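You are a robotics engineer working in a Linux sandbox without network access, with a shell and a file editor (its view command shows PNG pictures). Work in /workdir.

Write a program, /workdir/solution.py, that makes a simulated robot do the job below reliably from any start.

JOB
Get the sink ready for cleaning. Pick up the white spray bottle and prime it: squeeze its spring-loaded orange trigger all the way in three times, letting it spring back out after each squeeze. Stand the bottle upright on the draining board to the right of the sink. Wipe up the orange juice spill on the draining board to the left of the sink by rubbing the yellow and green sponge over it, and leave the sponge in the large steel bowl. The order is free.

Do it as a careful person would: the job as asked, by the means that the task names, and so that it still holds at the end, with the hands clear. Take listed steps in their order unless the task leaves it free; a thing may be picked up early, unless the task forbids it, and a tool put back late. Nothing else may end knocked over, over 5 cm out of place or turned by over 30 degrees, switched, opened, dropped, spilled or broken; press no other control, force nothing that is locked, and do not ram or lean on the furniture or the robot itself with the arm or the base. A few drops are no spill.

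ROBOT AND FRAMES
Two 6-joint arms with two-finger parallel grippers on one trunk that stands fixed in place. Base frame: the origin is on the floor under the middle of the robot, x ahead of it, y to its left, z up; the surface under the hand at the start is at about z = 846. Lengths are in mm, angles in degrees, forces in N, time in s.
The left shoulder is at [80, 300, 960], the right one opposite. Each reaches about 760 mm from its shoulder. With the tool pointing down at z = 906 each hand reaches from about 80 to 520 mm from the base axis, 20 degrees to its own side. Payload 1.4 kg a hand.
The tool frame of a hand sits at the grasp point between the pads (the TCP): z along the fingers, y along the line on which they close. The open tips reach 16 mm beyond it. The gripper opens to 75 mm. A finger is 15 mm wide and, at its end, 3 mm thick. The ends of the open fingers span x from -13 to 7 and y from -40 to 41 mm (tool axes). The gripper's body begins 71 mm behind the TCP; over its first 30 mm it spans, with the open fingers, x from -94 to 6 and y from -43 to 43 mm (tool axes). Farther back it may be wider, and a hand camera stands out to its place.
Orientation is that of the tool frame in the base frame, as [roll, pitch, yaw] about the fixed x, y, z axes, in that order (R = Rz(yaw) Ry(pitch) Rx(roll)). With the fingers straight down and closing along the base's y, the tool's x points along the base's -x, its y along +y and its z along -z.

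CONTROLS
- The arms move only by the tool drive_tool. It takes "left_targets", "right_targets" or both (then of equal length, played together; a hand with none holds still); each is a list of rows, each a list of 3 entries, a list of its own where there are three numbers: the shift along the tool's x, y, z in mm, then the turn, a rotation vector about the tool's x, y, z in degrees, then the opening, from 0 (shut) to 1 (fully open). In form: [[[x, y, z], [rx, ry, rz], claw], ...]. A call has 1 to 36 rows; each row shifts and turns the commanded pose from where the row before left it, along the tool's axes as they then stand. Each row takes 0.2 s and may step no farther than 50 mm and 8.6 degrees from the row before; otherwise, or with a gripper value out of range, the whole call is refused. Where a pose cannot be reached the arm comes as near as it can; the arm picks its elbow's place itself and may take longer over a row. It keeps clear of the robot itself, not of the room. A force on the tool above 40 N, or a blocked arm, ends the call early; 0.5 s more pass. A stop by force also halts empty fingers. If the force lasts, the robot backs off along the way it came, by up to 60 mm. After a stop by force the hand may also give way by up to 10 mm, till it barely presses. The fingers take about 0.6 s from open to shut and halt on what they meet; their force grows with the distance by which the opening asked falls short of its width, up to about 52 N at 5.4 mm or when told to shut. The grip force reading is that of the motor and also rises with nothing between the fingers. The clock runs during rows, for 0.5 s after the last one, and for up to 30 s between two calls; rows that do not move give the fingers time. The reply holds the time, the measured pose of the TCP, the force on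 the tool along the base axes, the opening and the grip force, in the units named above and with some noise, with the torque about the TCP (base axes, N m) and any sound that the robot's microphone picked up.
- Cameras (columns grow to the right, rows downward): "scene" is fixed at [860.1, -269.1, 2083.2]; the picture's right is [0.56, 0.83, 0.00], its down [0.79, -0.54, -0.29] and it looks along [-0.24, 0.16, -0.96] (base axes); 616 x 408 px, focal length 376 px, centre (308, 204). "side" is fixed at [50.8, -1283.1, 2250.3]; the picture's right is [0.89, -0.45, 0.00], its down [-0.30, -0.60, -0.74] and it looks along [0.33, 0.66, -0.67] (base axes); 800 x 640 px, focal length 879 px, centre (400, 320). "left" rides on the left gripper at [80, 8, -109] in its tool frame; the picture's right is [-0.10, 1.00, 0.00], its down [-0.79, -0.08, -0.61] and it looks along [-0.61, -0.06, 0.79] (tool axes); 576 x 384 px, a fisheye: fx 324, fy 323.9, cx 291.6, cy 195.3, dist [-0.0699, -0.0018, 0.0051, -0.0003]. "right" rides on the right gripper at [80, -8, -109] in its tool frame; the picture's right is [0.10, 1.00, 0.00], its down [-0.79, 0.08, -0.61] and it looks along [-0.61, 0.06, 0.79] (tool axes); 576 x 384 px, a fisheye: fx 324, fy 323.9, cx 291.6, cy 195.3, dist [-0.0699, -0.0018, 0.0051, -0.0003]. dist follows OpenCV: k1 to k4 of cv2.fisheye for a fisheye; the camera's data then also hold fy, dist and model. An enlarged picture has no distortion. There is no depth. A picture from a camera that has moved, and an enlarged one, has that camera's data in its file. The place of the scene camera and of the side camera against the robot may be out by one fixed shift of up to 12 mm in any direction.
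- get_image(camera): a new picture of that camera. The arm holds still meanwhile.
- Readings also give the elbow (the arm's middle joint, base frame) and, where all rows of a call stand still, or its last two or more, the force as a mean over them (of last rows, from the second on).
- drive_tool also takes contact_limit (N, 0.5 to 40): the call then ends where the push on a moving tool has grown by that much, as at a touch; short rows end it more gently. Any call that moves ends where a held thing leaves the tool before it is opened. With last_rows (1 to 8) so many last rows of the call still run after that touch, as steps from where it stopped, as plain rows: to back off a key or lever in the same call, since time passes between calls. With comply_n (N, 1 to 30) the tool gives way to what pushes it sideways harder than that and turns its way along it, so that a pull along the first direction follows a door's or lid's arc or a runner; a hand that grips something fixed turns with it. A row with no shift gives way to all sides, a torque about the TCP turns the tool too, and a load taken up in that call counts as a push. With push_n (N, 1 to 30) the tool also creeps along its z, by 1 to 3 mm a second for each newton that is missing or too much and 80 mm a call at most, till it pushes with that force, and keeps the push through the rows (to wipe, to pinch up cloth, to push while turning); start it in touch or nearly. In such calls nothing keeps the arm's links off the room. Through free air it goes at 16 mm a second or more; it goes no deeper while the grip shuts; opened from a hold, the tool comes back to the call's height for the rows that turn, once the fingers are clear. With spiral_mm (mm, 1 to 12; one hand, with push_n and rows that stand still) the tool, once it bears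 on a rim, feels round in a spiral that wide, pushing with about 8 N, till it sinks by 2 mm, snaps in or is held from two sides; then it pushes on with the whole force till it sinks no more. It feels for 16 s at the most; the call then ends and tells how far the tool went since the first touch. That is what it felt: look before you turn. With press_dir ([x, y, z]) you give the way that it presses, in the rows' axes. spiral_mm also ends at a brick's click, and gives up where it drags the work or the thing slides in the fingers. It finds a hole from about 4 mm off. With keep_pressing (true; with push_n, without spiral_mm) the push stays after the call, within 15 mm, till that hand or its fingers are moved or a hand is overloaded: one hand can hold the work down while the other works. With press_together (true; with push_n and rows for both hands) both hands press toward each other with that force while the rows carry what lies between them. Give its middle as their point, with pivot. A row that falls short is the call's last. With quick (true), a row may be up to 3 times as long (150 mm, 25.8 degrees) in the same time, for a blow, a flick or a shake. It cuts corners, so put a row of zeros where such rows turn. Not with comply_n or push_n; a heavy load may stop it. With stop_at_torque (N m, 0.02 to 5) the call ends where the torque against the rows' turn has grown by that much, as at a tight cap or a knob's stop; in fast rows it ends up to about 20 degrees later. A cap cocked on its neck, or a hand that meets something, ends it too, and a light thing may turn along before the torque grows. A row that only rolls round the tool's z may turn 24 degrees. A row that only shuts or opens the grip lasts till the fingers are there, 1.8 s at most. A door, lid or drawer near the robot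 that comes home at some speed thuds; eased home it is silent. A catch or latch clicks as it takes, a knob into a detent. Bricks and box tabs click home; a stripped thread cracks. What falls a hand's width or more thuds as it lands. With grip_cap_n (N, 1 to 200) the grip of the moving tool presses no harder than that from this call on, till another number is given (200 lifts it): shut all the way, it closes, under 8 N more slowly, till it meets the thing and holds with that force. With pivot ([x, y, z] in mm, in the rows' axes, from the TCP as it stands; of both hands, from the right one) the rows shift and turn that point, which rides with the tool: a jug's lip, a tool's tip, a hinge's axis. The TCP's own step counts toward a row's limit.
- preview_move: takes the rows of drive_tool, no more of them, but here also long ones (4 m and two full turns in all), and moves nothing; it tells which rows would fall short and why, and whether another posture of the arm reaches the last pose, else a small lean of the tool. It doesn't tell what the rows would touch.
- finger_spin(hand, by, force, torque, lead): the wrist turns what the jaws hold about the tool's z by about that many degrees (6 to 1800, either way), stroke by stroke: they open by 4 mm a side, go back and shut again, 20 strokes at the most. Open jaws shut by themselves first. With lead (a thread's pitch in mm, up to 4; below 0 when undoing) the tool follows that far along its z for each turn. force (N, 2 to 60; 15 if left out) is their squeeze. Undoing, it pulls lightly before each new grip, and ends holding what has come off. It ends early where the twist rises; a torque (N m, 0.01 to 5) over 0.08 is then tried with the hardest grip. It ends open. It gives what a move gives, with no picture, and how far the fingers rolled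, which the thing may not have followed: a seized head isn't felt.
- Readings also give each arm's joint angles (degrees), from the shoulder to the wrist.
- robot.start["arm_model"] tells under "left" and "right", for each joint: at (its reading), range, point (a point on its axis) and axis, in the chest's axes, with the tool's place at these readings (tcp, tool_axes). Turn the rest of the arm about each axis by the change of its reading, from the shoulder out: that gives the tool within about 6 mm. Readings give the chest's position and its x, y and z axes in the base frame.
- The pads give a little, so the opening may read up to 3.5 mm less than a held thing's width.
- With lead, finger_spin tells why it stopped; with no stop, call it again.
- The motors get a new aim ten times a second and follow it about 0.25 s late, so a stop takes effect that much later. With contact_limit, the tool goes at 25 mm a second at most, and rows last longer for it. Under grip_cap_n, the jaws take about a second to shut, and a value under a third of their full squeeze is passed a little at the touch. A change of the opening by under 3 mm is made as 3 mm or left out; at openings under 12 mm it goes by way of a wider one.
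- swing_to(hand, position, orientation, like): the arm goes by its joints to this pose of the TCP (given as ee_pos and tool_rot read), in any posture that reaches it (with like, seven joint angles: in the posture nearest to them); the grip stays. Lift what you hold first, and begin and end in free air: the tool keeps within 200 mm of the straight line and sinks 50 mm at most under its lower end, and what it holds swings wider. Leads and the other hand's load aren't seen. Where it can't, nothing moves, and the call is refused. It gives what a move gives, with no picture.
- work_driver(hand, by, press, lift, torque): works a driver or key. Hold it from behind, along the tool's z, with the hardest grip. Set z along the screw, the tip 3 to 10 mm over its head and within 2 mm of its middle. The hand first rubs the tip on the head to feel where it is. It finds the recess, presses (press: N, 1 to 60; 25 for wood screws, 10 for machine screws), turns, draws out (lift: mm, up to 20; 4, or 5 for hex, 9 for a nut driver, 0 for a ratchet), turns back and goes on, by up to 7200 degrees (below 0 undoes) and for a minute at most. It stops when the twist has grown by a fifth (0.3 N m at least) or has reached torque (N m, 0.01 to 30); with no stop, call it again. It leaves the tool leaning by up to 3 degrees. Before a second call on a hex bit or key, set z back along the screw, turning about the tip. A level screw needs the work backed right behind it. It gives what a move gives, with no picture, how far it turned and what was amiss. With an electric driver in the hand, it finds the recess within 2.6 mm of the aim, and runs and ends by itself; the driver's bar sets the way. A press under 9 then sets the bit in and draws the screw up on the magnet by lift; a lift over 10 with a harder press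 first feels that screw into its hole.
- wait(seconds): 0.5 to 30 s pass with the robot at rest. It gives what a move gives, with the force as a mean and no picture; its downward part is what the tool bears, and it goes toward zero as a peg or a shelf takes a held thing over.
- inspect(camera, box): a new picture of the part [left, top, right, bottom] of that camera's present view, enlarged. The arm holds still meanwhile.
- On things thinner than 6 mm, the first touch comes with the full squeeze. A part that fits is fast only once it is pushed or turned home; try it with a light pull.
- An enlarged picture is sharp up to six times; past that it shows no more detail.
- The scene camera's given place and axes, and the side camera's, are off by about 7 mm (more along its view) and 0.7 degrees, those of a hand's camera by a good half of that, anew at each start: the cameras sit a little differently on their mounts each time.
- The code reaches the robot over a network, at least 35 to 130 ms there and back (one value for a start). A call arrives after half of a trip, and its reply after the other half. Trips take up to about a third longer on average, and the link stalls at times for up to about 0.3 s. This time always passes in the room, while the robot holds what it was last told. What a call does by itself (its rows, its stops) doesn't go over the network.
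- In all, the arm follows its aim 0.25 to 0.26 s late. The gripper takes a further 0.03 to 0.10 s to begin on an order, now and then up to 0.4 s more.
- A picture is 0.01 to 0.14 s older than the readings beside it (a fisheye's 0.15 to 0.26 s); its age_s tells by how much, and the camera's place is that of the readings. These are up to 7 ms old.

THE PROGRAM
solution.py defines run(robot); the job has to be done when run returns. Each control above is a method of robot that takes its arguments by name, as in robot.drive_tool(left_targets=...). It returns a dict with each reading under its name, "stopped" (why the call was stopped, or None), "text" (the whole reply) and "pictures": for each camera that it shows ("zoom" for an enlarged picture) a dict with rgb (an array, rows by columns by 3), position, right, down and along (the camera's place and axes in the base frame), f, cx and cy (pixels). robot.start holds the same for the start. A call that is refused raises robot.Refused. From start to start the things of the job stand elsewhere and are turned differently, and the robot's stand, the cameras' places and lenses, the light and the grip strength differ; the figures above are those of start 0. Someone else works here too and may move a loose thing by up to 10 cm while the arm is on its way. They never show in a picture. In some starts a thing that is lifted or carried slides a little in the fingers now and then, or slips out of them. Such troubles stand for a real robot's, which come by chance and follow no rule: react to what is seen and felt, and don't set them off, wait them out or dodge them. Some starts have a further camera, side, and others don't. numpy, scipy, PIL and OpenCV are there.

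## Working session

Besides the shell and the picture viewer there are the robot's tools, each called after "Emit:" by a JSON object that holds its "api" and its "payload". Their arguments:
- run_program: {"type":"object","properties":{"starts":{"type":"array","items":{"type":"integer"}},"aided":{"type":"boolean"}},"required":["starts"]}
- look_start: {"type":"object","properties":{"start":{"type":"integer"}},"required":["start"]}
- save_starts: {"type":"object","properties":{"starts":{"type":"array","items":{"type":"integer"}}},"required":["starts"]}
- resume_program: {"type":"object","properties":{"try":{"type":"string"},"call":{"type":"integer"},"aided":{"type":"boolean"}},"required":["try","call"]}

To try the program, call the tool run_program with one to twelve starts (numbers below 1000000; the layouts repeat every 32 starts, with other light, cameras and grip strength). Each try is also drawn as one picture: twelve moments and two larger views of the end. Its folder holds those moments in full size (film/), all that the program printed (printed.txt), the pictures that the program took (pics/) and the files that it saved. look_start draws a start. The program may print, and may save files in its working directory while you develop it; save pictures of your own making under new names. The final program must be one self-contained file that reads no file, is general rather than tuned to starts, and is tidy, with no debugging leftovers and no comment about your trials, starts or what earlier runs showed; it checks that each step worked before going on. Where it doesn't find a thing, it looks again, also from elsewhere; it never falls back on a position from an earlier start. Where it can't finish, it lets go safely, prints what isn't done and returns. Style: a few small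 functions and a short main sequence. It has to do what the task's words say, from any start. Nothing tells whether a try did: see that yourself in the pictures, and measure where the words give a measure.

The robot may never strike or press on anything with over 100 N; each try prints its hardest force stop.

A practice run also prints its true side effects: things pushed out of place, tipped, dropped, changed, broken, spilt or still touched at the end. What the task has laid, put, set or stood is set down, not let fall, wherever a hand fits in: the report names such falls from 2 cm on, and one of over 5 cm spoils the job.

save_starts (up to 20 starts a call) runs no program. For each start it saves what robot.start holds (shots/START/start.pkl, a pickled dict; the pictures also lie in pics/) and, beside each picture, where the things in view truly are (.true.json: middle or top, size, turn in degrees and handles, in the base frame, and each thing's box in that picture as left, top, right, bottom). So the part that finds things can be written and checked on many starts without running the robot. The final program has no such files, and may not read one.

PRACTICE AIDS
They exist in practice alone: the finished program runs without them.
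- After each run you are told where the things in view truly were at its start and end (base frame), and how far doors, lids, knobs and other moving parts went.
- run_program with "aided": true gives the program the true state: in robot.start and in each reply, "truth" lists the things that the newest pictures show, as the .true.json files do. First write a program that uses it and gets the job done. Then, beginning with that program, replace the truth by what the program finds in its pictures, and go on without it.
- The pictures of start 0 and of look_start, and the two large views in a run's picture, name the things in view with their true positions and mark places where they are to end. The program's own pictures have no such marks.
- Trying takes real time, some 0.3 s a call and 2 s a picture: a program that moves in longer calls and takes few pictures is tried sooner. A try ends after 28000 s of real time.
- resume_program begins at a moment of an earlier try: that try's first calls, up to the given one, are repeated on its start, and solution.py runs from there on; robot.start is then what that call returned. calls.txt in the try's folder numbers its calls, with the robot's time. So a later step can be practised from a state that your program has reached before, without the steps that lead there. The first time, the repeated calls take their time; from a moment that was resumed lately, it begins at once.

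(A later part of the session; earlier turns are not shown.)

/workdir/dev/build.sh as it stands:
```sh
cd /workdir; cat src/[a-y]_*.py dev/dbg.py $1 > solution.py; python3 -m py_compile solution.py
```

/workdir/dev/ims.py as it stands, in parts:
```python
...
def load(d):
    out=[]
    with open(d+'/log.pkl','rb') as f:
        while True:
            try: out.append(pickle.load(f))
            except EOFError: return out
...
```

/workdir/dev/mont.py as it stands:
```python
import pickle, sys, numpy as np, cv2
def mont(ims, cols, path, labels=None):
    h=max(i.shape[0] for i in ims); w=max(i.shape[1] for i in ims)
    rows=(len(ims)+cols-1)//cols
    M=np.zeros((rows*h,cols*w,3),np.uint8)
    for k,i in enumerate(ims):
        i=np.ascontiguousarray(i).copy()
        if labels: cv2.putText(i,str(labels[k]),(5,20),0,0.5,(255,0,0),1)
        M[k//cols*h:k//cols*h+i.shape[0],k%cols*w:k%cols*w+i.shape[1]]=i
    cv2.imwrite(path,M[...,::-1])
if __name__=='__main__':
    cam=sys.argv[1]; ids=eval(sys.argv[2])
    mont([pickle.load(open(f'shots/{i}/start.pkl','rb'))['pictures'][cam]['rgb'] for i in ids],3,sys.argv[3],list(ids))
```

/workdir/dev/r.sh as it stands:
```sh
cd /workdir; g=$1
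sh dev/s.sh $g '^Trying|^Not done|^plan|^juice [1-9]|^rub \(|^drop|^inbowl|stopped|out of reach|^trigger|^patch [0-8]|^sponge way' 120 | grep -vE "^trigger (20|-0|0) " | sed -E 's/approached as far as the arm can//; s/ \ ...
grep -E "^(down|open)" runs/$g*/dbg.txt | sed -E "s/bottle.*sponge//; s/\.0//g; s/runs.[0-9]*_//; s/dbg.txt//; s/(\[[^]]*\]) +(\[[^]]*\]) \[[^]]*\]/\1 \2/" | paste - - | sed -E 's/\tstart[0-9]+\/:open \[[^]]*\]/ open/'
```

```bash
cd /workdir; cat src/e_find.py src/f_bottle.py
```

```text
# ---------------------------------------------------------------- finding things

def sink_edges(width):
    """Edges of the sink's bright frame: origin on the top, over the middle of the basin."""
    return np.vstack([
        edge([-261, -520, 8], [-261, 540, 8], [-width, 0, 0], 40), edge([-309, -520, 8], [-309, 580, 8], [width, 0, 0], 40),
        edge([-250, 560, 8], [-80, 560, 8], [0, width, 0], 15), edge([-290, 605, 8], [-80, 605, 8], [0, -width, 0], 15),
        edge([-250, -525, 12], [290, -525, 12], [0, -width, 0], 30), edge([-280, -566, 12], [290, -566, 12], [0, width, 0], 30),
        edge([299, -520, 20], [299, 200, 20], [width, 0, 0], 30)])


def find_sink(pics, top):
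    """The middle of the basin at the height of the top, as the fixed cameras see it."""
    shifts = [630, 20, top] + lattice((120, 180, 12), 12)
    rough = shifts[np.argmax(sum(straddle(pic, brightness(pic), sink_edges(12), shifts) for pic in pics))]
    fine = [match_edges(pic, sink_edges(6), rough + lattice((20, 20, 20), 4))[0] for pic in pics]
    return np.r_[np.mean(fine, 0)[:2], top]


def peaks(top, votes, blur, count):
    """The places where the votes in a top view lie thickest."""
    heap = ndimage.gaussian_filter(np.maximum(votes, 0), blur, mode="constant")
    summit = (heap == ndimage.maximum_filter(heap, 4 * blur)) & (heap > 0.005)
    return top["grid"][summit][np.argsort(-heap[summit])[:count]]


def levelled(pic, point, height):
    """A point swung about the camera to the height at which it is known to lie."""
    ray, drop = point - pic["position"], height - pic["position"][2]
    return pic["position"] + np.r_[unit(ray[:2]) * np.sqrt(max(ray @ ray - drop**2, 0)), drop]


def find_bottle(pic, middle, half=(250, 260)):
    """The upright bottle in a level patch at the height of its collar: its match and its pose."""
    top = top_view(pic, middle, half, 2)
    found = [search_shape(pic, [BOTTLE], bottle_colours, near, range(0, 360, 15))
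             for near in peaks(top, bottle_colours(top)["orange"] * top["seen"], 8, 3)]
    found = [(score, (levelled(pic, position, middle[2]), axes)) for score, position, axes, _ in found if abs(position[2] - middle[2]) < 60]
    return max(found, key=lambda one: one[0], default=(0, None))


def find_sponge(pic, middle, half=(150, 220)):
    """The sponge lying in a level patch: its match, its pose and its parts."""
    top = top_view(pic, middle, half, 2)
    found = [search_shape(pic, SPONGES, sponge_colours, near - 15 * UP, range(0, 180, 15))
             for near in peaks(top, np.maximum(*sponge_colours(top).values()), 12, 2)]
    found = [(score, (position, axes), parts) for score, position, axes, parts in found if abs(position[2] - middle[2]) < 55]
    return max(found, key=lambda one: one[0], default=(0, None, None))


def find_juice(pic, sink, bowl):
    """The points of the left draining board that show orange juice; the bowl's flank only mirrors it."""
    top = top_view(pic, sink + [-130, 380, 0], (124, 170), 2)
    seen = (top["seen"] > 0.99) & (np.linalg.norm(top["grid"][..., :2] - bowl[:2], axis=2) > 165)
    hue, sat, val = hsv(top["rgb"])
    juice = ndimage.binary_opening(seen & (abs(hue - 25) < 13) & (sat > 0.2) & (val > 0.12), np.ones((2, 2)))
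    dbg_juice(pic, top, juice)
    return top["grid"][juice]


def find_bowl(pic, near):
    """The middle of the bowl's rim, and how well the two edges of its flange match."""
    def circles(width, count):
        rings = np.vstack([drum((height, radius, radius), count=count) for radius, height in BOWL[-2:]])
        across = unit(np.cross(np.cross(UP, rings), near + rings - pic["position"]))
        return np.stack([rings + width * across, rings - width * across], 1)

    def refine(start):
        steps = np.array([1, 1, 0.5, 0.003, 0.003])
        for width in (3.5, 2):
            pairs = circles(width, 80)
            start = start + steps * descend(lambda v: -straddle(pic, light, pairs, (start + steps * v)[None], False)[0], 5, (2 * width,), 150)
        return straddle(pic, light, pairs, start[None], False)[0], start

    light = brightness(pic)
    shifts = np.r_[near, 0, 0] + lattice((108, 108, 40, 0.06, 0.06), (12, 12, 8, 0.06, 0.06))
    best = np.argsort(-straddle(pic, light, circles(6, 36), shifts, False))
    score, found = max(map(refine, shifts[best[:40]]), key=lambda one: one[0])
    return found, score


# ---------------------------------------------------------------- the bottle

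HEAD = np.array([0.0, 0.0, 36.0])  # where the holding hand grips, in the bottle's axes
PINCH = np.array([16.0, 4.0, -19.0])  # where the other hand closes on trigger and collar
SPRAY_YAW = 36.0  # where the nozzle points while priming: across the basin, away from both arms
SQUEEZES = 3


def yaw_of(pose):
    return bearing(pose[1][:, 0])


def head_pose(bottle, grip):
    """The hand's pose on the bottle's head; a grip is a hand, its yaw against the nozzle and its pitch."""
    return bottle[0] + HEAD, aim(yaw_of(bottle) + grip[1], grip[2])


def viewing(pose, back):
    """A pose short of a grip on the head, and low enough for the camera to see the collar under it."""
    return backed(pose, back, 0.5 * back * pose[1][2, 2])


def pinch_pose(bottle):
    return bottle[0] + turn(yaw_of(bottle)) @ PINCH, aim(yaw_of(bottle) - 90, 6)


def survey_bottle(site):
    """Look from one place after another till the bottle is found, in the basin or on the right draining board."""
    basin, board = (0, 0, COLLAR - BASIN_DEPTH), (0, -370, COLLAR)
    views = [(site.right, (-200, -130, 200), aim(32, 56), basin), (site.left, (-200, 110, 220), aim(-28, 56), basin),
             (site.right, (-290, -260, 280), aim(-25, 48), board)]
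    for hand, place, axes, middle in views[::-1] if site.squeezes == SQUEEZES else views:
        travel(site, hand, (site.sink + place, axes))
        score, bottle = find_bottle(hand.look(), site.sink + middle)
        dbg_fit(hand, "survey", score, bottle)
        if score > 300:
            return bottle
        park(site, hand)
    raise Trouble("no upright bottle is seen")


def sight_bottle(hand, bottle, within=45):
    """The bottle's pose as this hand sees it now."""
    score, position, axes, _ = search_shape(hand.look(), [BOTTLE], bottle_colours, bottle[0], yaw_of(bottle) + np.array([-12, 0, 12]))
    dbg_fit(hand, "sight", score, (position, axes))
    if score < 150 or np.linalg.norm(position - bottle[0]) > within:
        raise Trouble("the bottle is not where it was")
    return position, axes


def stage_pose(site, grip, yaw):
    """The hand's pose with the bottle standing in the near part of the basin, its nozzle toward yaw."""
    return head_pose((site.sink + [-95, -60, COLLAR - BASIN_DEPTH], turn(yaw)), (grip[0], 180 * round(grip[1] / 180), grip[2]))


def way_out(site, pitch):
    """The right hand's poses: priming, over the basin's edge, and with the bottle standing on the right draining board."""
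    return [head_pose((site.sink + [x, y, COLLAR + lift], turn(yaw)), (site.right, 0, pitch)) for x, y, lift, yaw in (
        (-115, -105, -75, SPRAY_YAW), (-120, -110, 40, 28), (-80, -380, 40, 0), (-80, -380, 0, 0))]


def can_prime(site, grip):
    return grip[0] is site.right and abs(grip[1]) < 90 and grip[2] > 20 and leeway(site, site.right, *way_out(site, grip[2])) > 12


def plan_grip(site, bottle):
    """The grip from which the nozzle can be turned closest to the priming direction, that yaw and the room to spare."""
    plans = []
    for hand, end, pitch in itertools.product((site.right, site.left), (0, 180), (45, 40, 35, 30, 22, 15, 8)):
        def room(pose):
            return leeway(site, hand, pose, viewing(pose, 45), viewing(pose, 90), backed(pose, 0, 40))

        off = min(range(-180, 180, 6), key=lambda yaw: abs(yaw) + 50 * max(0, 12 - room(stage_pose(site, (hand, end, pitch), SPRAY_YAW + yaw))))
        handicap = abs(off) + 100 * (not can_prime(site, (hand, end, pitch))) - 0.4 * min(pitch, 80 - pitch)
        handicap += 3 * site.tried.count((hand, pitch))
        for skew in (0, -12, 12, -22, 22, -30, 30):
            grip = hand, end + skew, pitch
            spare = room(head_pose(bottle, grip))
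            plans.append((handicap + 0.02 * skew**2 - 0.3 * min(spare, 25) + 30 * max(0, 8 - spare), grip, SPRAY_YAW + off, spare))
    return min(plans, key=lambda plan: plan[0])[1:]


def approach_bottle(site, bottle):
    """Bring a hand before the head, planning anew from what it sees there."""
    grip, yaw, spare = plan_grip(site, bottle)
    for _ in range(3):
        hand, end, pose = grip[0], grip[1], head_pose(bottle, grip)
        dbg("plan", hand.side, grip[1:], yaw, spare)
        park(site, site.left if hand is site.right else site.right)
        hover = max((viewing(pose, back) for back in (130, 120, 110, 100, 90)), key=lambda one: min(25, clearance(site, one)))
        travel(site, hand, backed(hover, 0, 45))
        hand.go(hover)
        bottle = sight_bottle(hand, bottle, 140)
        grip, yaw, spare = plan_grip(site, bottle)
        if grip[0] is hand and abs(grip[1] - end) < 90:
            break
        hand.go(backed(hover, 0, 45))
    dbg("plan", grip[0].side, grip[1:], yaw, spare)
    site.tried.append((grip[0], grip[2]))
    if spare < -10 or grip[0] is not hand:
        raise Trouble("the bottle is out of reach")
    return bottle, grip, yaw


def take_bottle(bottle, grip):
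    """Close a hand on the flat sides of the head."""
    hand = grip[0]
    for back in (85, 40):
        hand.steer(viewing(head_pose(bottle, grip), back), within=5, tries=2)
        bottle = sight_bottle(hand, bottle, 30)
    hand.steer(head_pose(bottle, grip), within=4, tries=2)
    hand.steer(head_pose(sight_bottle(hand, bottle, 20), grip), tries=2)
    hand.grip(0, 12)
    if not 18 < hand.grip(0) < 29:
        raise Trouble("the fingers did not close on the bottle's head")
    hand.rest = hand.goal


def lift_bottle(hand, stand, height):
    """Take up the bottle's weight and carry it to a height over a pose in which it would stand."""
    hand.force = BOTTLE_WEIGHT * UP
    hand.go(hand.goal, backed(hand.goal, 0, 35), backed(stand, 0, height), step=20)
    if not hand.holds():
        raise Trouble("the bottle slipped out of the fingers")
    hand.rest = stand


def prime(site):
    """Squeeze the trigger against the collar with the left hand, and let it spring back each time."""
    hand, bottle = site.left, (site.right.position - HEAD, turn(SPRAY_YAW))
    travel(site, hand, backed(pinch_pose(bottle), 110, 60))
    hand.go(backed(pinch_pose(bottle), 110, 10))
    yaws = []
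    for back, within in ((55, 70), (25, 25), (0, 20)):
        bottle = sight_bottle(hand, bottle, within)
        yaws.append(yaw_of(bottle))
        bottle = bottle[0], turn(np.median(yaws))
        hand.steer(backed(pinch_pose(bottle), back), within=3)
    dbg_pinch(site, bottle)
    while site.squeezes < SQUEEZES:
        width = hand.grip(0, 35)
        full = "click" in hand.reply["text"] or 41 < width < 52
        dbg_pinch(site, bottle)
        hand.grip(1)
        hand.pause(2)
        if not full:
            raise Trouble("the trigger did not go all the way in")
        site.squeezes += 1
    withdraw(site, hand)


def bottle_move(site):
    """One move with the bottle: turn it in the basin, or prime it and stand it on the board. True if it is there."""
    bottle = survey_bottle(site)
    off = bottle[0] - site.sink - [0, -385, COLLAR]
    if site.squeezes == SQUEEZES and np.all(abs(off) < [160, 110, 50]):
        return True
    bottle, grip, yaw = approach_bottle(site, bottle)
    hand = grip[0]
    take_bottle(bottle, grip)
    if can_prime(site, grip):
        spraying, *way, stand = way_out(site, grip[2])
        lift_bottle(hand, backed(spraying, 0, -76), 76)
        dbg_state(hand, "lifted")
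        if site.squeezes < SQUEEZES:
            prime(site)
        hand.go(*way, step=20)
    else:
        stand = stage_pose(site, grip, yaw)
        lift_bottle(hand, stand, 40)
    dbg_state(hand, "over")
    set_down(hand, stand)
    site.tried = []
    withdraw(site, hand)
    return False
```

```bash
cd /workdir; cat src/g_sponge.py src/h_main.py dev/dbg.py; cat dev/ed.py dev/ims.py dev/s.sh
```

```text
# ---------------------------------------------------------------- the sponge

SPONGE_FORCE = 6.0  # N, of the fingers
RUB_FORCE = 5.0  # N, on the board


def board_views(site, *places):
    """Pictures of the left draining board from places along its front."""
    for y in places:
        travel(site, site.left, (site.sink + [-245, y, 140], aim(5, 73)))
        yield site.left.look()


def bowl_views(site):
    for place, yaw in (((-260, 400, 310), 3), ((-240, 330, 300), 14)):
        travel(site, site.left, (site.sink + place, aim(yaw, 47)))
        yield site.left.look()


def bowl_patch(site):
    """What the fixed camera shows where the bowl was found."""
    top = top_view(picture(site.robot, "scene"), site.bowl, (200, 200), 4)
    return top["rgb"].mean(2)[np.linalg.norm(top["grid"] - site.bowl, axis=2) < 200]


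def survey_bowl(site):
    """Place the bowl; its rim is level, so any lean that it shows is the hand's."""
    for pic in bowl_views(site):
        found, score = find_bowl(pic, site.bowl)
        dbg_bowl(pic, found, score)
        if score > 0.36:
            lean = Rotation.from_rotvec([-found[4], found[3], 0])
            site.bowl[:2] = (site.left.position + lean.apply(found[:3] - site.left.position))[:2]
            dbg("levelled", site.bowl)
            return
    raise Trouble("the bowl is not seen")


def survey_sponge(site):
    for pic in board_views(site, 430, 310, 490):
        score, sponge, parts = find_sponge(pic, site.sink + [-150, 400, 30])
        dbg_fit(site.left, "sponge", score, sponge, parts)
        if score > 1500:
            return sponge, parts
    raise Trouble("the sponge is not seen on the draining board")


def survey_juice(site):
    return np.vstack([find_juice(pic, site.sink, site.bowl) for pic in board_views(site, 220, 460)])


def sponge_pose(middle, yaw, pitch, slide, lean=0):
    """The hand's pose across the sponge: slid along it from its middle, and leaning to one side."""
    return middle + turn(yaw) @ [slide, 0, 9], turn(yaw, 0, lean) @ aim(0, pitch)


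def handy(pitch, slide):
    """Whether the sponge stands out far enough from the hand to get under the bowl's rim."""
    return pitch < 65 and slide < 5


def plan_sponge(site, sponge):
    """The yaw, pitch, slide and lean of a grip that has room between bowl and wall."""
    def merit(grip):
        _, pitch, slide, lean = grip
        pose = sponge_pose(sponge[0], *grip)
        way = pose, backed(pose, 35), backed(pose, 60, 15)
        room = min(14, *(min(2 * posture("left", one)[0], clearance(site, one)) for one in way))
        return room + 7 * handy(pitch, slide) - 0.1 * abs(pitch - 54) - 0.1 * abs(slide + 14) - 0.4 * abs(lean)

    return max(itertools.product(yaw_of(sponge) + np.array([0, 180]), (48, 54, 60, 70, 80, 90, 100), (-26, -14, 0, 14), (0, -6, 6, -12, 12)), key=merit)


def take_sponge(site, sponge, parts):
    """Take the sponge by its long sides and raise it a little; gives the height at which it lay, and the pitch and slide."""
    hand = site.left
    yaw, pitch, slide, lean = plan_sponge(site, sponge)
    dbg("sponge way", int(wrap(yaw)), pitch, slide, lean, int(clearance(site, sponge_pose(sponge[0], yaw, pitch, slide, lean))))
    travel(site, hand, backed(sponge_pose(sponge[0], yaw, pitch, slide, lean), 60, 15))
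    for back in (35, 0):
        score, position, axes, _ = search_shape(hand.look(), [parts], sponge_colours, sponge[0], yaw_of(sponge) + np.array([-12, 0, 12]))
        dbg_fit(hand, "sponge", score, (position, axes), parts)
        if score < 1000 or np.linalg.norm(position - sponge[0]) > 45:
            raise Trouble("the sponge is not where it was")
        sponge, yaw = (position, axes), yaw + wrap(bearing(axes[:, 0]) - yaw_of(sponge))
        hand.steer(backed(sponge_pose(position, yaw, pitch, slide, lean), back), within=2.5, step=12)
    hand.grip(0, SPONGE_FORCE)
    hand.rest = hand.goal
    hand.held = [(1.08 * np.vstack([corners for _, corners in parts]) - [slide, 0, 9]) @ aim(0, pitch)]
    dbg_state(hand, "gripped")
    hand.go(backed(hand.goal, 15, 10), backed(hand.goal, 50, 25), step=20)
    if not hand.holds():
        raise Trouble("the sponge did not come with the fingers")
    return position[2], pitch, slide


def shift_sponge(site, height, pitch, slide):
    """Lay the sponge where the next grip has room."""
    poses = [sponge_pose(np.r_[site.sink[:2] + [-220, 425], height], yaw, pitch, slide) for yaw in range(-10, 41, 10)]
    pose = max(poses, key=lambda pose: leeway(site, site.left, pose, backed(pose, 0, 30)))
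    dbg("shift", leeway(site, site.left, pose, backed(pose, 0, 30)))
    travel(site, site.left, backed(pose, 0, 30))
    set_down(site.left, pose)
    withdraw(site, site.left)


def rub(site, juice, height, pitch, slide):
    """Press the sponge on the board and rub it to and fro over the juice."""
    hand = site.left
    low, high = juice.min(0), juice.max(0)
    middle, reach = (low + high) / 2, np.maximum((high - low) / 2 - [22, 5, 0], [5, 22, 0])
    spots = [np.r_[(middle + reach * [x, y, 0])[:2], height] for x in (-1, 0, 1, 0, -1) for y in (-1, 1)]

    def strokes(yaw, back):
        return [sponge_pose(spot, yaw, pitch, slide - back) for spot in spots]

    way = max(itertools.product(range(-60, 61, 10), (0, 10, 20)),
              key=lambda way: min(leeway(site, hand, *strokes(*way)), 18) - 0.5 * way[1] - 0.02 * abs(way[0]))
    poses = strokes(*way)
    dbg("rub", way, leeway(site, hand, *poses))
    travel(site, hand, backed(poses[0], 20, 25))
    hand.go(poses[0], step=8)
    hand.force = -RUB_FORCE * UP
    hand.go(*poses, step=15)
    dbg_state(hand, "rub")
    hand.relax()
    hand.go(poses[-1], backed(poses[-1], 20, 20), backed(poses[-1], 40, 40), step=20)


def wipe(site, grip):
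    """Rub with the sponge till no juice is seen any more."""
    for _ in range(5):
        juice = survey_juice(site)
        if len(juice) < 5:
            site.wiped = site.rubbed
            return
        rub(site, juice, *grip)
        site.rubbed = True


def resting_height(points, radii):
    """The height over the rim at which balls, lowered together into the bowl, first touch it."""
    gap = radii[:, None] ** 2 - (np.hypot(points[:, :1], points[:, 1:2]) - BOWL_WALL[:, 0]) ** 2
    return np.max(np.where(gap > 0, BOWL_WALL[:, 1] + np.sqrt(abs(gap)), -1000) - points[:, 2:])


def plan_drop(site):
    """The poses on the way into the bowl; at the last the sponge lies as low as the hand's room allows."""
    hand, radial = site.left, bearing(site.bowl - [60, 300, 0])
    touching, plans = np.vstack([hand.held[0], prism([(7, 12), (-5, 15)], 40)]), []
    for yaw, pitch, roll in itertools.product(range(-30, 21, 10), range(30, 51, 5), range(-100, 101, 20)):
        axes = aim(radial + yaw, pitch, roll)
        for spot in (lattice((45, 40, 0), (10, 40, 1)) + [15, 0, 0]) @ turn(radial).T:
            points = spot + touching @ axes.T
            touch = np.max(np.interp(np.hypot(points[:, 0], points[:, 1]), *BOWL.T) - points[:, 2])
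            for margin in (8, 16, 26):
                height = max(touch, resting_height(spot + HAND[:, :3] @ axes.T, HAND[:, 3] + margin))
                plans.append((height + axes[2] @ hand.held[0].mean(0) - 1.2 * margin, (site.bowl + spot + height * UP, axes), (yaw, pitch, roll, margin, height - touch)))
    plans.sort(key=lambda plan: plan[0])
    down = next((plan for plan in plans if posture("left", plan[1])[0] > 3), None)
    dbg("drop", down[0] + 126 + 1.2 * down[2][3], down[2])
    down = down and down[1]
    if down is None or down[0][2] > site.bowl[2] - 30:
        raise Trouble("the hand does not reach into the bowl")

    def merit(pose):
        return 5 * min(posture("left", pose)[0], 5) + min(clearance(site, pose), 30) - 0.15 * np.linalg.norm((pose[0] - down[0])[:2])

    way = [max(((down[0] + up * UP - back * toward(radial), down[1]) for back in range(0, 170, 5)), key=merit) for up in (175, 125, 80, 40)]
    dbg("way", [(round(posture("left", w)[0]), round(clearance(site, w))) for w in way + [down]])
    return way, down


def lay_sponge(site):
    """Carry the sponge over the rim, lower it till it rests in the bowl, and open."""
    hand = site.left
    way, down = plan_drop(site)
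    hand.go((site.sink + [-260, 400, 230], aim(5, 50)), *way[:2])
    hand.rest = down
    for pose in (*way[2:], down, backed(down, 0, -12)):
        hand.go(pose, step=10)
    dbg_state(hand, "down")
    hand.grip(1)
    hand.held, hand.rest = [], None
    dbg_state(hand, "open")
    hand.go(*way[::-1], step=18)
    hand.relax()


def sponge_in_bowl(site):
    for pic in itertools.chain(bowl_views(site), (picture(site.robot, camera) for camera in ["scene"])):
        top = top_view(pic, site.bowl + (BOWL[0][1] + 30) * UP, (130, 130), 2)
        area = 4 * np.sum(np.maximum(*sponge_colours(top).values()) > 0.3)
        dbg("inbowl", area); note("inbowl", pic=pic, im=top["rgb"][::-1, ::-1])
        if area > 600:
            return True
    return False


def sponge_move(site):
    """Wipe the spill and lay the sponge in the bowl. True if it lies there."""
    survey_bowl(site)
    sponge = survey_sponge(site)
    patch = bowl_patch(site)
    grip = take_sponge(site, *sponge)
    if not handy(*grip[1:]):
        shift_sponge(site, *grip)
        return False
    if not site.wiped:
        wipe(site, grip)
    dbg("patch", int(100 * np.corrcoef(patch, bowl_patch(site))[0, 1]))
    if np.corrcoef(patch, bowl_patch(site))[0, 1] < 0.7:
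        raise Trouble("the bowl has been moved")
    lay_sponge(site)
    return sponge_in_bowl(site)


# ---------------------------------------------------------------- the job

def set_up(robot):
    """Take the hands out of the cameras' way and place the sink; the bowl is first looked for on its left board."""
    site = SimpleNamespace(robot=robot, left=Hand(robot, "left"), right=Hand(robot, "right"),
                           tried=[], squeezes=0, rubbed=False, wiped=False)
    top = (site.left.position[2] + site.right.position[2]) / 2 - 38
    for hand in (site.left, site.right):
        with suppress(Trouble):
            hand.go((hand.position + [-60, 0, 25], hand.axes), park_pose(hand))
        hand.calibrate()
    site.sink = find_sink([picture(robot, camera) for camera in ("scene", "side") if camera in robot.start["pictures"]], top)
    dbg("sink", site.sink, TRUTH.get("right draining board", {}).get("top"), "lens", site.left.lens_error, site.right.lens_error)
    site.bowl = site.sink + [50, 400, BOWL_RIM]
    return site


def bowl_move(site):
    survey_bowl(site)
    return True


def keep_at(site, move, tries):
    """Repeat a move till it finds its work done; after any trouble, let go and look afresh."""
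    for _ in range(tries):
        try:
            if move(site):
                for hand in (site.left, site.right):
                    park(site, hand)
                return True
        except Trouble as trouble:
            print(f"Trying again: {trouble}.")
            dbg_zoom(site.left.robot, site.sink, "trouble", 400)
            for hand in (site.left, site.right):
                let_go(site, hand)
    return False


def run(robot):
    site = set_up(robot)
    keep_at(site, bowl_move, 2)
    stood = keep_at(site, bottle_move, 9)
    laid = keep_at(site, sponge_move, 7)
    for done, step in ((site.squeezes == SQUEEZES, "priming the bottle"), (stood, "standing the bottle on the right draining board"),
                       (site.wiped, "wiping up the spill"), (laid, "leaving the sponge in the bowl")):
        if not done:
            print(f"Not done: {step}.")

# ---- development logging
import pickle, time as _time
np.set_printoptions(precision=1,suppress=True,linewidth=170)
_out=open('dbg.txt','w')
def print(*a,**k):
    _out.write(' '.join(str(x) for x in a)+'\n'); _out.flush()
dbg=print
_log=open('log.pkl','wb')
def note(tag,**k):
    pickle.dump((tag,k),_log); _log.flush()
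def _eul(A): return Rotation.from_matrix(A@turn(0,-90)).as_euler('ZYX',degrees=True)
TRUTH={}
def _truth(r):
    for t in r.get('truth',[]): TRUTH[t['name']]=t
_drive=Hand.drive
def _d(self,rows,**o):
    try: return _drive(self,rows,**o)
    finally:
        r=self.reply; _truth(r)
        extra=[l for l in r['text'].split('\n') if not l.startswith(('left_','right_','time','chest','left joints allow','right joints allow'))]
        if len(rows)>1 or extra or any(rows[0][0]): print(f"  {self.side[0]} t{r['time']:.1f} n{len(rows)} p{self.position} e{_eul(self.axes)} lag{self.command[0]-self.position} {_eul(self.command[1])-_eul(self.axes)} w{self.width} g{r[self.side+'_gripper_force']} f{np.array(r[self.side+'_ft_force'])}",o or '',extra or '')
Hand.drive=_d
_picture=picture
def picture(robot,camera):
    r=robot.get_image(camera=camera); _truth(r)
    pic=_picture(SimpleNamespace(get_image=lambda camera:r),camera); return pic
_look=Hand.look
def _l(self):
    self.pic=_look(self); return self.pic
Hand.look=_l
def overlay(view,parts,P,A):
    c=draw(view,parts,P,A); im=view['rgb'].copy(); im[view['seen']<.5]//=2; im[cv2.morphologyEx(c,cv2.MORPH_GRADIENT,np.ones((2,2)))>0]=[255,0,255]; return im
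def dbg_fit(hand,tag,score,pose,parts=None):
    if pose is None: print(tag,hand.side,'none'); note(tag,pic=hand.pic,im=hand.pic['rgb'][::-1,::-1],hp=hand.pose); return
    P,A=pose; t=TRUTH.get('sponge' if parts else 'spray bottle',{})
    print(tag,hand.side,'score',round(score),P,'yaw',bearing(A[:,0]).round(1),'in tool',(P-hand.position)@hand.axes,'truth',t.get('centre'),t.get('yaw'),t.get('tilt'))
    note(tag,pic=hand.pic,im=overlay(close_up(hand.pic,P,80,2),parts or BOTTLE,P,A),P=P,A=A,hp=hand.pose,score=score)
def dbg_zoom(robot,p,tag,h=70):
    for cam in('side','scene'):
        if cam in robot.start['pictures']:
            pic=robot.start['pictures'][cam]; u,v=project(pic,p); k=h*pic['f']/np.linalg.norm(p-pic['position'])*1.3
            try: r=robot.inspect(camera=cam,box=[int(u-k),int(v-k),int(u+k),int(v+k)]); note(tag,im=r['pictures']['zoom']['rgb'])
            except Exception as e: print('zoom',e)
            break
def dbg_pinch(site,bottle):
    if 'truth' not in site.left.robot.start: return
    pic=site.left.look(); print('trigger',TRUTH.get('spray bottle trigger',{}).get('now'),site.left.width,TRUTH.get('spray bottle'))
    note('pinch',pic=pic,im=close_up(pic,bottle[0],80,2)['rgb'],hp=site.left.pose,P=bottle[0],A=bottle[1])
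def dbg_state(hand,tag):
    if 'truth' not in hand.robot.start: return
    pic=picture(hand.robot,hand.side); b=TRUTH.get('spray bottle',{}); sp=TRUTH.get('sponge',{})
    print(tag,hand.position,'bottle',[b.get(k) for k in ('centre','yaw','tilt')],'sponge',sp.get('centre'),[c[2] for c in sp.get('corners',[])],'bowl',[TRUTH.get('large steel bowl',{}).get(k) for k in('centre','tilt')])
    if tag!='rub': note(tag,im=pic['rgb'][::-1,::-1])
def dbg_juice(pic,top,juice):
    im=top['rgb'].copy(); im[top['seen']<.99]//=2; im[cv2.morphologyEx(np.uint8(juice),cv2.MORPH_GRADIENT,np.ones((2,2)))>0]=[255,0,255]
    P=top['grid'][juice]; print('juice',len(P)*4,'mm2',*((P.min(0),P.max(0)) if len(P) else ())); note('juice',pic=pic,im=cv2.resize(im[::-1,::-1],None,fx=2,fy=2))
def dbg_bowl(pic,B,s):
    im=pic['rgb'].copy(); im[pic['seen']<.5]//=2; ring=drum((0,203,203),count=60); ring[:,2]+=ring[:,:2]@B[3:]
    for u,v in project(pic,ring+B[:3]): cv2.circle(im,(int(u),int(v)),1,(255,0,255),-1)
    print('bowl',B[:3],B[3:]*57,round(s,2),TRUTH.get('large steel bowl',{}).get('centre')); note('bowl',pic=pic,im=im[::-1,::-1],B=B)
def sub(p,a,b):
    p='/workdir/src/'+p if '/' not in p else p
    s=open(p).read(); assert s.count(a)==1,(p,a,s.count(a)); open(p,'w').write(s.replace(a,b))
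def func(p,name,new):
    """replace a top-level function"""
    import re
    p='/workdir/src/'+p; s=open(p).read()
    m=re.search(r'^def '+name+r'\(.*?(?=^\S|\Z)',s.replace('\ndef '+name+'(','\ndef '+name+'(',1),re.S|re.M) if False else None
    i=s.index('def '+name+'('); m=re.search(r'\n\n\n(?=\S)',s[i:]); j=i+m.start() if m else len(s.rstrip('\n'))
    if new.strip(): s=s[:i]+new.strip('\n')+s[j:]
    else: s=s[:i]+s[j+3:]
    open(p,'w').write(s)
import sys,pickle,glob,cv2; sys.path.insert(0,'/workdir/dev')
from mont import mont
def load(d):
    out=[]
    with open(d+'/log.pkl','rb') as f:
        while True:
            try: out.append(pickle.load(f))
            except EOFError: return out
if __name__=='__main__':
    ds=[sorted(glob.glob('/workdir/runs/*'))[-1]] if sys.argv[1]=='last' else sorted(glob.glob('/workdir/runs/'+sys.argv[1]))
    L=[]
    for d in ds:
        M=[(d.split('start')[-1]+' '+t,k) for t,k in load(d) if 'im' in k]
        if len(sys.argv)>2 and sys.argv[2]:
            M=[m for m in M if any(w in m[0] for w in sys.argv[2][1:].split(','))] if sys.argv[2][0]==':' else [M[i] for i in eval(sys.argv[2],{'n':len(M)})]
        L+=M
    S=int(sys.argv[3]) if len(sys.argv)>3 else 250
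    ims=[cv2.resize(k['im'],None,fx=S/max(k['im'].shape),fy=S/max(k['im'].shape),interpolation=cv2.INTER_AREA) for t,k in L]
    mont(ims,min(len(ims),1500//S),'/workdir/dev/m.png',[t for t,k in L]); print(ds,len(L))
# summary of the last batch (or the given glob)
cd /workdir; g=${1:-$(ls runs | tail -1 | cut -d_ -f1)}
for d in runs/$g*; do echo "== $d"; grep -E "${2:-^Trying|^Not done|stopped|out of reach|^plan|^survey|^trigger [1-9]|^bowl|^juice|^drop|^rub [0-9-]|^open|^stood|thud|way|^inbowl}" $d/dbg.txt | sed -E "s/np.float64//g; s/\{'name.*//; s/([0-9]\.[0-9]{1})[0-9]+/\1/g; s/^  (. t[0-9.]+).*\]  *(\{.*\})? *\[/  \1 [/; s/in tool \[[^]]*\]//; s/\.0([],  ])/\1/g; s/  +/ /g; s/; the commanded.*//" | cut -c1-${3:-130}; done
```

```bash
cd /workdir; sh dev/build.sh; ls runs | tail -3
```

```text
020_start26
020_start27
020_start8
```

Emit:
{"api": "run_program", "payload": {"starts": [27,9,29,21,11,3], "aided": true}}

```text
start 27: the program ran to its end; ended at 286 s after 183 calls; force stops 0; side effects: none; picture: runs/021_start27/film.png
truly, at the start (base frame, mm): spray bottle middle [708.0, 28.0, 832.0], turned -4.0 degrees; spray bottle trigger middle [671.0, 31.0, 922.0], turned to -0.0 degrees (shut 0.0, open 20.0); right draining board top [655.0, -335.0, 846.0], turned -90.0 degrees; sponge middle [449.0, 552.0, 863.0]; large steel bowl middle [725.0, 471.0, 919.0], turned -90.0 degrees; black cupboard door middle [371.0, 331.0, 473.0], turned to 0.0 degrees (shut 0.0, open 92.0); white cupboard door middle [371.0, -211.0, 473.0], turned to 0.0 degrees (shut 0.0, open 110.0)
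truly, at the end (base frame, mm): spray bottle middle [571.0, -326.0, 981.0], turned 180.0 degrees; spray bottle trigger middle [607.0, -326.0, 1072.0], turned to -0.0 degrees (shut 0.0, open 20.0); right draining board top [655.0, -335.0, 846.0], turned -90.0 degrees; sponge middle [730.0, 456.0, 867.0]; large steel bowl middle [725.0, 471.0, 919.0], turned -90.0 degrees; stop cock middle [253.0, 652.0, 1160.0], turned to 90.0 degrees (shut 0.0, open 90.0)
truly, parts that move: spray bottle trigger turns from 0 (shut) to 20 (open) degrees: -0 at the start, -0 to 20 on the way, -0 at the end; black cupboard door turns from 0 (shut) to 92 (open) degrees: 0 at the start, 0 to 0 on the way, 0 at the end; white cupboard door turns from 0 (shut) to 110 (open) degrees: 0 at the start, 0 to 0 on the way, 0 at the end; stop cock turns from 0 (shut) to 90 (open) degrees: 90 at the start, 90 to 90 on the way, 90 at the end; tap lever turns from 0 (shut) to 90 (open) degrees: 0 at the start, 0 to 0 on the way, 0 at the end

start 9: the program ran to its end; ended at 354 s after 217 calls; force stops 0; side effects: none; picture: runs/021_start9/film.png
truly, at the start (base frame, mm): spray bottle middle [499.0, 27.0, 832.0], turned 89.0 degrees; spray bottle trigger middle [498.0, -10.0, 922.0], turned to -0.0 degrees (shut 0.0, open 20.0); right draining board top [605.0, -285.0, 846.0], turned -90.0 degrees; sponge middle [395.0, 599.0, 863.0]; large steel bowl middle [675.0, 521.0, 919.0], turned -90.0 degrees; black cupboard door middle [321.0, 381.0, 473.0], turned to 0.0 degrees (shut 0.0, open 92.0); white cupboard door middle [321.0, -161.0, 473.0], turned to 0.0 degrees (shut 0.0, open 110.0)
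truly, at the end (base frame, mm): spray bottle middle [532.0, -282.0, 981.0], turned -179.0 degrees; spray bottle trigger middle [569.0, -281.0, 1072.0], turned to -0.0 degrees (shut 0.0, open 20.0); right draining board top [605.0, -285.0, 846.0], turned -90.0 degrees; sponge middle [783.0, 467.0, 876.0]; large steel bowl middle [717.0, 494.0, 919.0], turned -85.0 degrees; stop cock middle [203.0, 702.0, 1160.0], turned to 90.0 degrees (shut 0.0, open 90.0)
truly, parts that move: spray bottle trigger turns from 0 (shut) to 20 (open) degrees: -0 at the start, -0 to 20 on the way, -0 at the end; black cupboard door turns from 0 (shut) to 92 (open) degrees: 0 at the start, 0 to 0 on the way, 0 at the end; white cupboard door turns from 0 (shut) to 110 (open) degrees: 0 at the start, 0 to 0 on the way, 0 at the end; stop cock turns from 0 (shut) to 90 (open) degrees: 90 at the start, 90 to 90 on the way, 90 at the end; tap lever turns from 0 (shut) to 90 (open) degrees: 0 at the start, 0 to 0 on the way, 0 at the end; socket switch turns from -9 (shut) to 9 (open) degrees: -9 at the start, -9 to -9 on the way, -9 at the end

start 29: the program ran to its end; ended at 253 s after 165 calls; force stops 0; side effects: none; picture: runs/021_start29/film.png
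truly, at the start (base frame, mm): spray bottle middle [559.0, -40.0, 832.0], turned 140.0 degrees; spray bottle trigger middle [587.0, -63.0, 922.0], turned to -0.0 degrees (shut 0.0, open 20.0); right draining board top [655.0, -335.0, 846.0], turned -90.0 degrees; sponge middle [439.0, 548.0, 864.0]; large steel bowl middle [725.0, 471.0, 919.0], turned -90.0 degrees; black cupboard door middle [371.0, 331.0, 473.0], turned to 0.0 degrees (shut 0.0, open 92.0); white cupboard door middle [371.0, -211.0, 473.0], turned to 0.0 degrees (shut 0.0, open 110.0)
truly, at the end (base frame, mm): spray bottle middle [573.0, -332.0, 981.0], turned 179.0 degrees; spray bottle trigger middle [610.0, -333.0, 1072.0], turned to -0.0 degrees (shut 0.0, open 20.0); right draining board top [655.0, -335.0, 846.0], turned -90.0 degrees; sponge middle [793.0, 457.0, 875.0]; large steel bowl middle [725.0, 471.0, 919.0], turned -90.0 degrees; stop cock middle [253.0, 652.0, 1160.0], turned to 90.0 degrees (shut 0.0, open 90.0)
truly, parts that move: spray bottle trigger turns from 0 (shut) to 20 (open) degrees: -0 at the start, -0 to 20 on the way, -0 at the end; black cupboard door turns from 0 (shut) to 92 (open) degrees: 0 at the start, 0 to 0 on the way, 0 at the end; white cupboard door turns from 0 (shut) to 110 (open) degrees: 0 at the start, 0 to 0 on the way, 0 at the end; stop cock turns from 0 (shut) to 90 (open) degrees: 90 at the start, 90 to 90 on the way, 90 at the end; tap lever turns from 0 (shut) to 90 (open) degrees: 0 at the start, 0 to 0 on the way, 0 at the end; socket switch turns from -9 (shut) to 9 (open) degrees: -9 at the start, -9 to -9 on the way, -9 at the end

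start 21: the program ran to its end; ended at 198 s after 135 calls; force stops 0; side effects: none; picture: runs/021_start21/film.png
truly, at the start (base frame, mm): spray bottle middle [576.0, -117.0, 832.0], turned -137.0 degrees; spray bottle trigger middle [603.0, -92.0, 922.0], turned to -0.0 degrees (shut 0.0, open 20.0); right draining board top [605.0, -435.0, 846.0], turned -90.0 degrees; sponge middle [393.0, 401.0, 863.0]; large steel bowl middle [675.0, 371.0, 919.0], turned -90.0 degrees; black cupboard door middle [321.0, 231.0, 473.0], turned to 0.0 degrees (shut 0.0, open 92.0); white cupboard door middle [321.0, -311.0, 473.0], turned to 0.0 degrees (shut 0.0, open 110.0); stop cock middle [203.0, 552.0, 1160.0], turned to 90.0 degrees (shut 0.0, open 90.0)
truly, at the end (base frame, mm): spray bottle middle [509.0, -437.0, 981.0], turned -180.0 degrees; spray bottle trigger middle [546.0, -437.0, 1072.0], turned to -0.0 degrees (shut 0.0, open 20.0); right draining board top [605.0, -435.0, 846.0], turned -90.0 degrees; sponge middle [710.0, 346.0, 868.0]; large steel bowl middle [675.0, 371.0, 919.0], turned -90.0 degrees
truly, parts that move: spray bottle trigger turns from 0 (shut) to 20 (open) degrees: -0 at the start, -0 to 20 on the way, -0 at the end; black cupboard door turns from 0 (shut) to 92 (open) degrees: 0 at the start, 0 to 0 on the way, 0 at the end; white cupboard door turns from 0 (shut) to 110 (open) degrees: 0 at the start, 0 to 0 on the way, 0 at the end; stop cock turns from 0 (shut) to 90 (open) degrees: 90 at the start, 90 to 90 on the way, 90 at the end; tap lever turns from 0 (shut) to 90 (open) degrees: 0 at the start, 0 to 0 on the way, 0 at the end

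start 11: the program ran to its end; ended at 244 s after 163 calls; force stops 0; side effects: none; picture: runs/021_start11/film.png
truly, at the start (base frame, mm): spray bottle middle [509.0, 14.0, 832.0], turned -96.0 degrees; spray bottle trigger middle [513.0, 51.0, 922.0], turned to -0.0 degrees (shut 0.0, open 20.0); right draining board top [605.0, -435.0, 846.0], turned -90.0 degrees; sponge middle [410.0, 450.0, 863.0]; large steel bowl middle [675.0, 371.0, 919.0], turned -90.0 degrees; stop cock middle [203.0, 552.0, 1160.0], turned to 90.0 degrees (shut 0.0, open 90.0); black cupboard door middle [321.0, 231.0, 473.0], turned to 0.0 degrees (shut 0.0, open 92.0); white cupboard door middle [321.0, -311.0, 473.0], turned to 0.0 degrees (shut 0.0, open 110.0)
truly, at the end (base frame, mm): spray bottle middle [523.0, -424.0, 981.0], turned 180.0 degrees; spray bottle trigger middle [560.0, -424.0, 1072.0], turned to -0.0 degrees (shut 0.0, open 20.0); right draining board top [605.0, -435.0, 846.0], turned -90.0 degrees; sponge middle [704.0, 339.0, 868.0]; large steel bowl middle [675.0, 371.0, 919.0], turned -90.0 degrees; stop cock middle [203.0, 552.0, 1160.0], turned to 90.0 degrees (shut 0.0, open 90.0)
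truly, parts that move: spray bottle trigger turns from 0 (shut) to 20 (open) degrees: -0 at the start, -0 to 20 on the way, -0 at the end; stop cock turns from 0 (shut) to 90 (open) degrees: 90 at the start, 90 to 90 on the way, 90 at the end; black cupboard door turns from 0 (shut) to 92 (open) degrees: 0 at the start, 0 to 0 on the way, 0 at the end; white cupboard door turns from 0 (shut) to 110 (open) degrees: 0 at the start, 0 to 0 on the way, 0 at the end; tap lever turns from 0 (shut) to 90 (open) degrees: 0 at the start, 0 to 0 on the way, 0 at the end

start 3: the program ran to its end; ended at 204 s after 134 calls; force stops 0; side effects: none; picture: runs/021_start3/film.png
truly, at the start (base frame, mm): spray bottle middle [501.0, 66.0, 832.0], turned 177.0 degrees; spray bottle trigger middle [538.0, 64.0, 922.0], turned to -0.0 degrees (shut 0.0, open 20.0); right draining board top [605.0, -385.0, 846.0], turned -90.0 degrees; sponge middle [413.0, 464.0, 863.0]; large steel bowl middle [675.0, 421.0, 919.0], turned -90.0 degrees; black cupboard door middle [321.0, 281.0, 473.0], turned to 0.0 degrees (shut 0.0, open 92.0); white cupboard door middle [321.0, -261.0, 473.0], turned to 0.0 degrees (shut 0.0, open 110.0)
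truly, at the end (base frame, mm): spray bottle middle [527.0, -389.0, 981.0], turned -179.0 degrees; spray bottle trigger middle [564.0, -388.0, 1072.0], turned to -0.0 degrees (shut 0.0, open 20.0); right draining board top [605.0, -385.0, 846.0], turned -90.0 degrees; sponge middle [727.0, 451.0, 873.0]; large steel bowl middle [675.0, 421.0, 919.0], turned -90.0 degrees
truly, parts that move: spray bottle trigger turns from 0 (shut) to 20 (open) degrees: -0 at the start, -0 to 20 on the way, -0 at the end; black cupboard door turns from 0 (shut) to 92 (open) degrees: 0 at the start, 0 to 0 on the way, 0 at the end; white cupboard door turns from 0 (shut) to 110 (open) degrees: 0 at the start, 0 to 0 on the way, 0 at the end; stop cock turns from 0 (shut) to 90 (open) degrees: 90 at the start, 90 to 90 on the way, 90 at the end
```

```bash
cd /workdir; sh dev/r.sh 021; python3 dev/ims.py '021*' ':gripped,juice' 200
```

```text
runs/021_start11|plan right (0, 40) 36 18.3|plan right (0, 40) 36 24.5| r t51 ['stopped in row 7 (right hand): the held thing left the tool|Trying again: the right hand was stopped in row 7 (right hand): the held thing left the tool|plan right (0, 35) 36 27.2|plan right (0, 35) 36 26.1|sponge way 105 60 0 -12 30|juice 1612|juice 4112|rub (20, 20) 5.8|drop 21.8 (-30, 50, 40, 26, (0.0))|inbowl 7872|
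runs/021_start21|plan right (0, 40) 36 48.3|plan right (0, 40) 36 52.2|sponge way -51 60 0 12 25|juice 800|juice 4216|rub (20, 20) 4.5|drop 21.8 (-30, 50, 40, 26, (0.0))|inbowl 8756|
runs/021_start27|plan left (180, 8) 108 11.5|plan left (180, 8) 108 17.8|plan right (-22, 22) 36 10.9|plan right (-22, 22) 36 11.4|sponge way 66 54 -14 0 19|juice 724|juice 3724|rub (20, 10) 18.4|juice 84|rub (0, 0) 20.7|drop 34.5 (-20, 40, 80, 16, (0.0))|inbowl 6880|
runs/021_start29|plan right (12, 30) 36 18.5|plan right (12, 35) 36 17.0|sponge way -47 80 -14 12 14|sponge way -1 54 -14 0 56|juice 2760|juice 3784|rub (20, 10) 22.5|drop 38.6 (-30, 30, 60, 26, (0.0))|inbowl 10548|
runs/021_start3|plan right (0, 35) 36 28.4|plan right (0, 30) 36 25.9|sponge way 74 48 -26 -6 14|juice 3488|juice 3776|rub (0, 0) 20.7|drop 33.3 (0, 45, -60, 26, (0.0))|inbowl 9320|
runs/021_start9|plan left (0, 40) 30 16.4| l t32.5 ['left hand out of reach, : row 14 (row 14: joint 4 at its end (1 is at the sho|plan left (0, 40) 30 20.9|plan right (0, 40) 36 63.0|plan right (0, 40) 36 47.3|sponge way 118 60 0 -12 36|juice 1328|juice 3612|rub (10, 20) 20.1|juice 72|rub (20, 0) -8.4|patch 17|Trying again: the bowl has been moved.|sponge way 110 54 -14 0 54|drop 38.6 (-30, 30, 60, 26, (0.0))|inbowl 10492|
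start11/:down [692.1 335.8 890.9] [700, 331, 879] bowl [[675, 371, 919], 0] open [704, 339, 868] bowl [[675, 371, 919], 0]
start21/:down [698.  341.6 881.9] [703, 341, 870] bowl [[675, 371, 919], 0] open [710, 346, 868] bowl [[675, 371, 919], 0]
start27/:down [744.5 474.3 895.6] [747, 454, 885] bowl [[725, 471, 919], 0] open [742, 458, 881] bowl [[725, 471, 919], 0]
start29/:down [768.2 451.1 898.5] [785, 444, 887] bowl [[725, 471, 919], 0] open [793, 457, 875] bowl [[725, 471, 919], 0]
start3/:down [706.3 439.  894.5] [728, 457, 878] bowl [[675, 421, 919], 0] open [727, 451, 873] bowl [[675, 421, 919], 0]
start9/:down [766.1 467.5 896.3] [778, 459, 882] bowl [[717, 494, 919], 0] open [785, 468, 876] bowl [[717, 494, 919], 0]
['/workdir/runs/021_start11', '/workdir/runs/021_start21', '/workdir/runs/021_start27', '/workdir/runs/021_start29', '/workdir/runs/021_start3', '/workdir/runs/021_start9'] 36
```

View /workdir/dev/m.png

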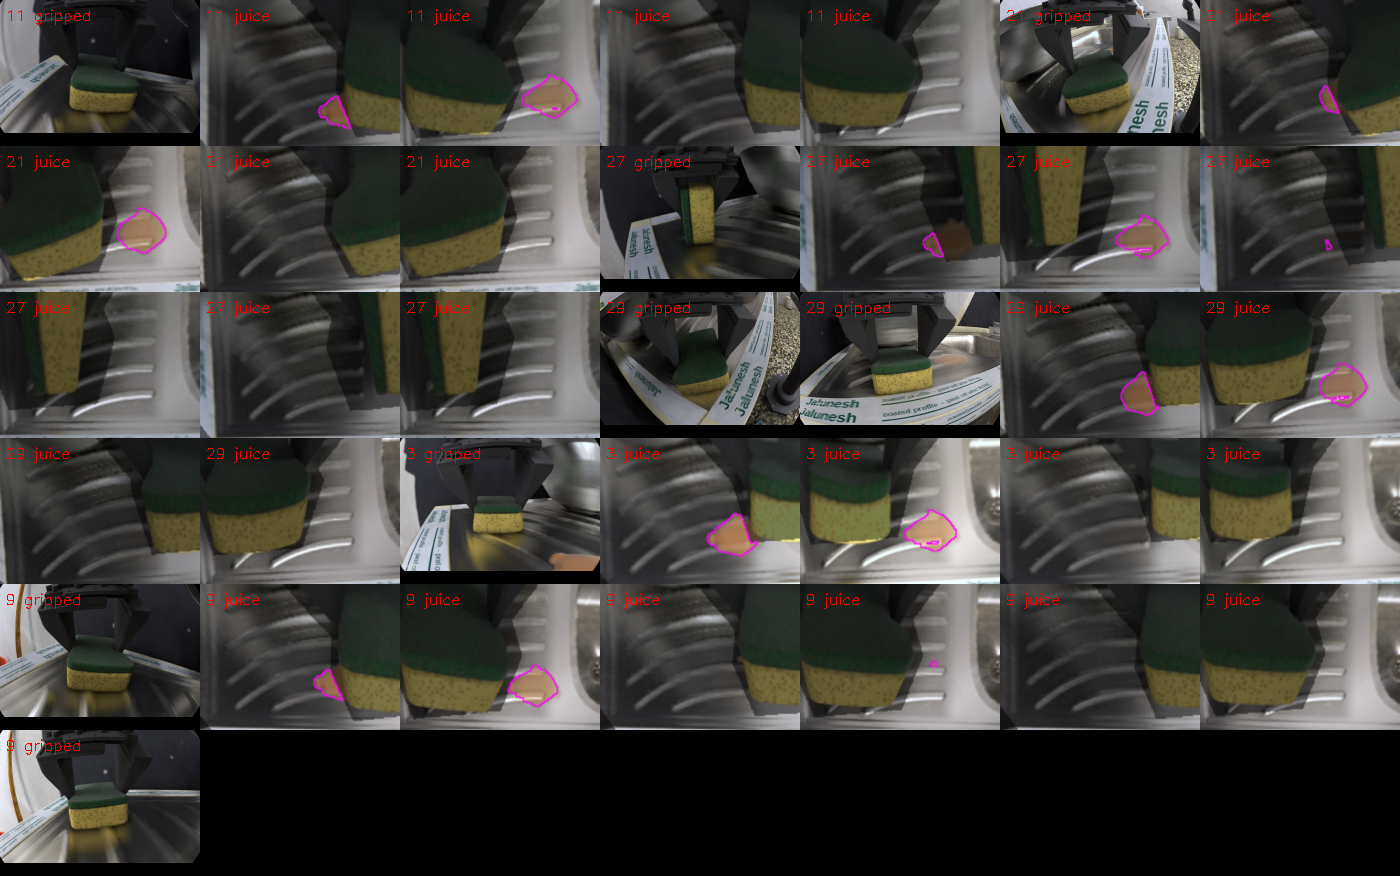

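```bash
cd /workdir; grep -nE "juice|^rub|^patch|^bowl|^levelled|^sink" runs/021_start9/dbg.txt | cut -c1-220; python3 - <<'E'
import sys; sys.path.insert(0,'dev')
from ims import load
import cv2, numpy as np
L=[k for t,k in load('runs/021_start9') if t=='juice']
ims=[k['pic']['rgb'][::-1,::-1] for k in L[2:6]]
M=np.vstack([np.hstack(ims[:2]),np.hstack(ims[2:])])
cv2.imwrite('dev/m.png',M[...,::-1])
E
```

```text
3:sink [604.  100.  847.2] [605.0, -285.0, 846.0] lens [ 1.7 -1.6  1.1] [0.3 0.8 0.2]
5:bowl [682.  525.3 993. ] [0.3 2.6] 0.53 [675.0, 521.0, 919.0]
6:levelled [681.2 517.9 992.2]
99:bowl [681.9 525.3 993.2] [0.4 2.3] 0.54 [675.0, 521.0, 919.0]
100:levelled [680.8 518.9 992.2]
114:juice 1328 mm2 [400.  406.  847.2] [450.  454.  847.2]
116:juice 3612 mm2 [390.  382.  847.2] [458.  464.  847.2]
117:rub (10, 20) 20.19487404563268
121:rub [384.  438.7 868.2] bottle [[532.0, -282.0, 981.0], -179.0, 0] sponge [386.0, 431.0, 863.0] [850.0, 874.0, 853.0, 851.0] bowl [[675.0, 521.0, 919.0], 0]
124:juice 0 mm2
126:juice 72 mm2 [458.  418.  847.2] [464.  426.  847.2]
127:rub (20, 0) -8.41060239124032
131:rub [453.3 426.2 867.2] bottle [[532.0, -282.0, 981.0], -179.0, 0] sponge [455.0, 420.0, 862.0] [849.0, 875.0, 850.0, 850.0] bowl [[717.0, 494.0, 919.0], 0]
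134:juice 0 mm2
136:juice 0 mm2
137:patch 17
151:bowl [724.5 498.1 992.6] [0.4 2.3] 0.5 [717.0, 494.0, 919.0]
152:levelled [723.4 491.6 992.2]
167:patch 96
```

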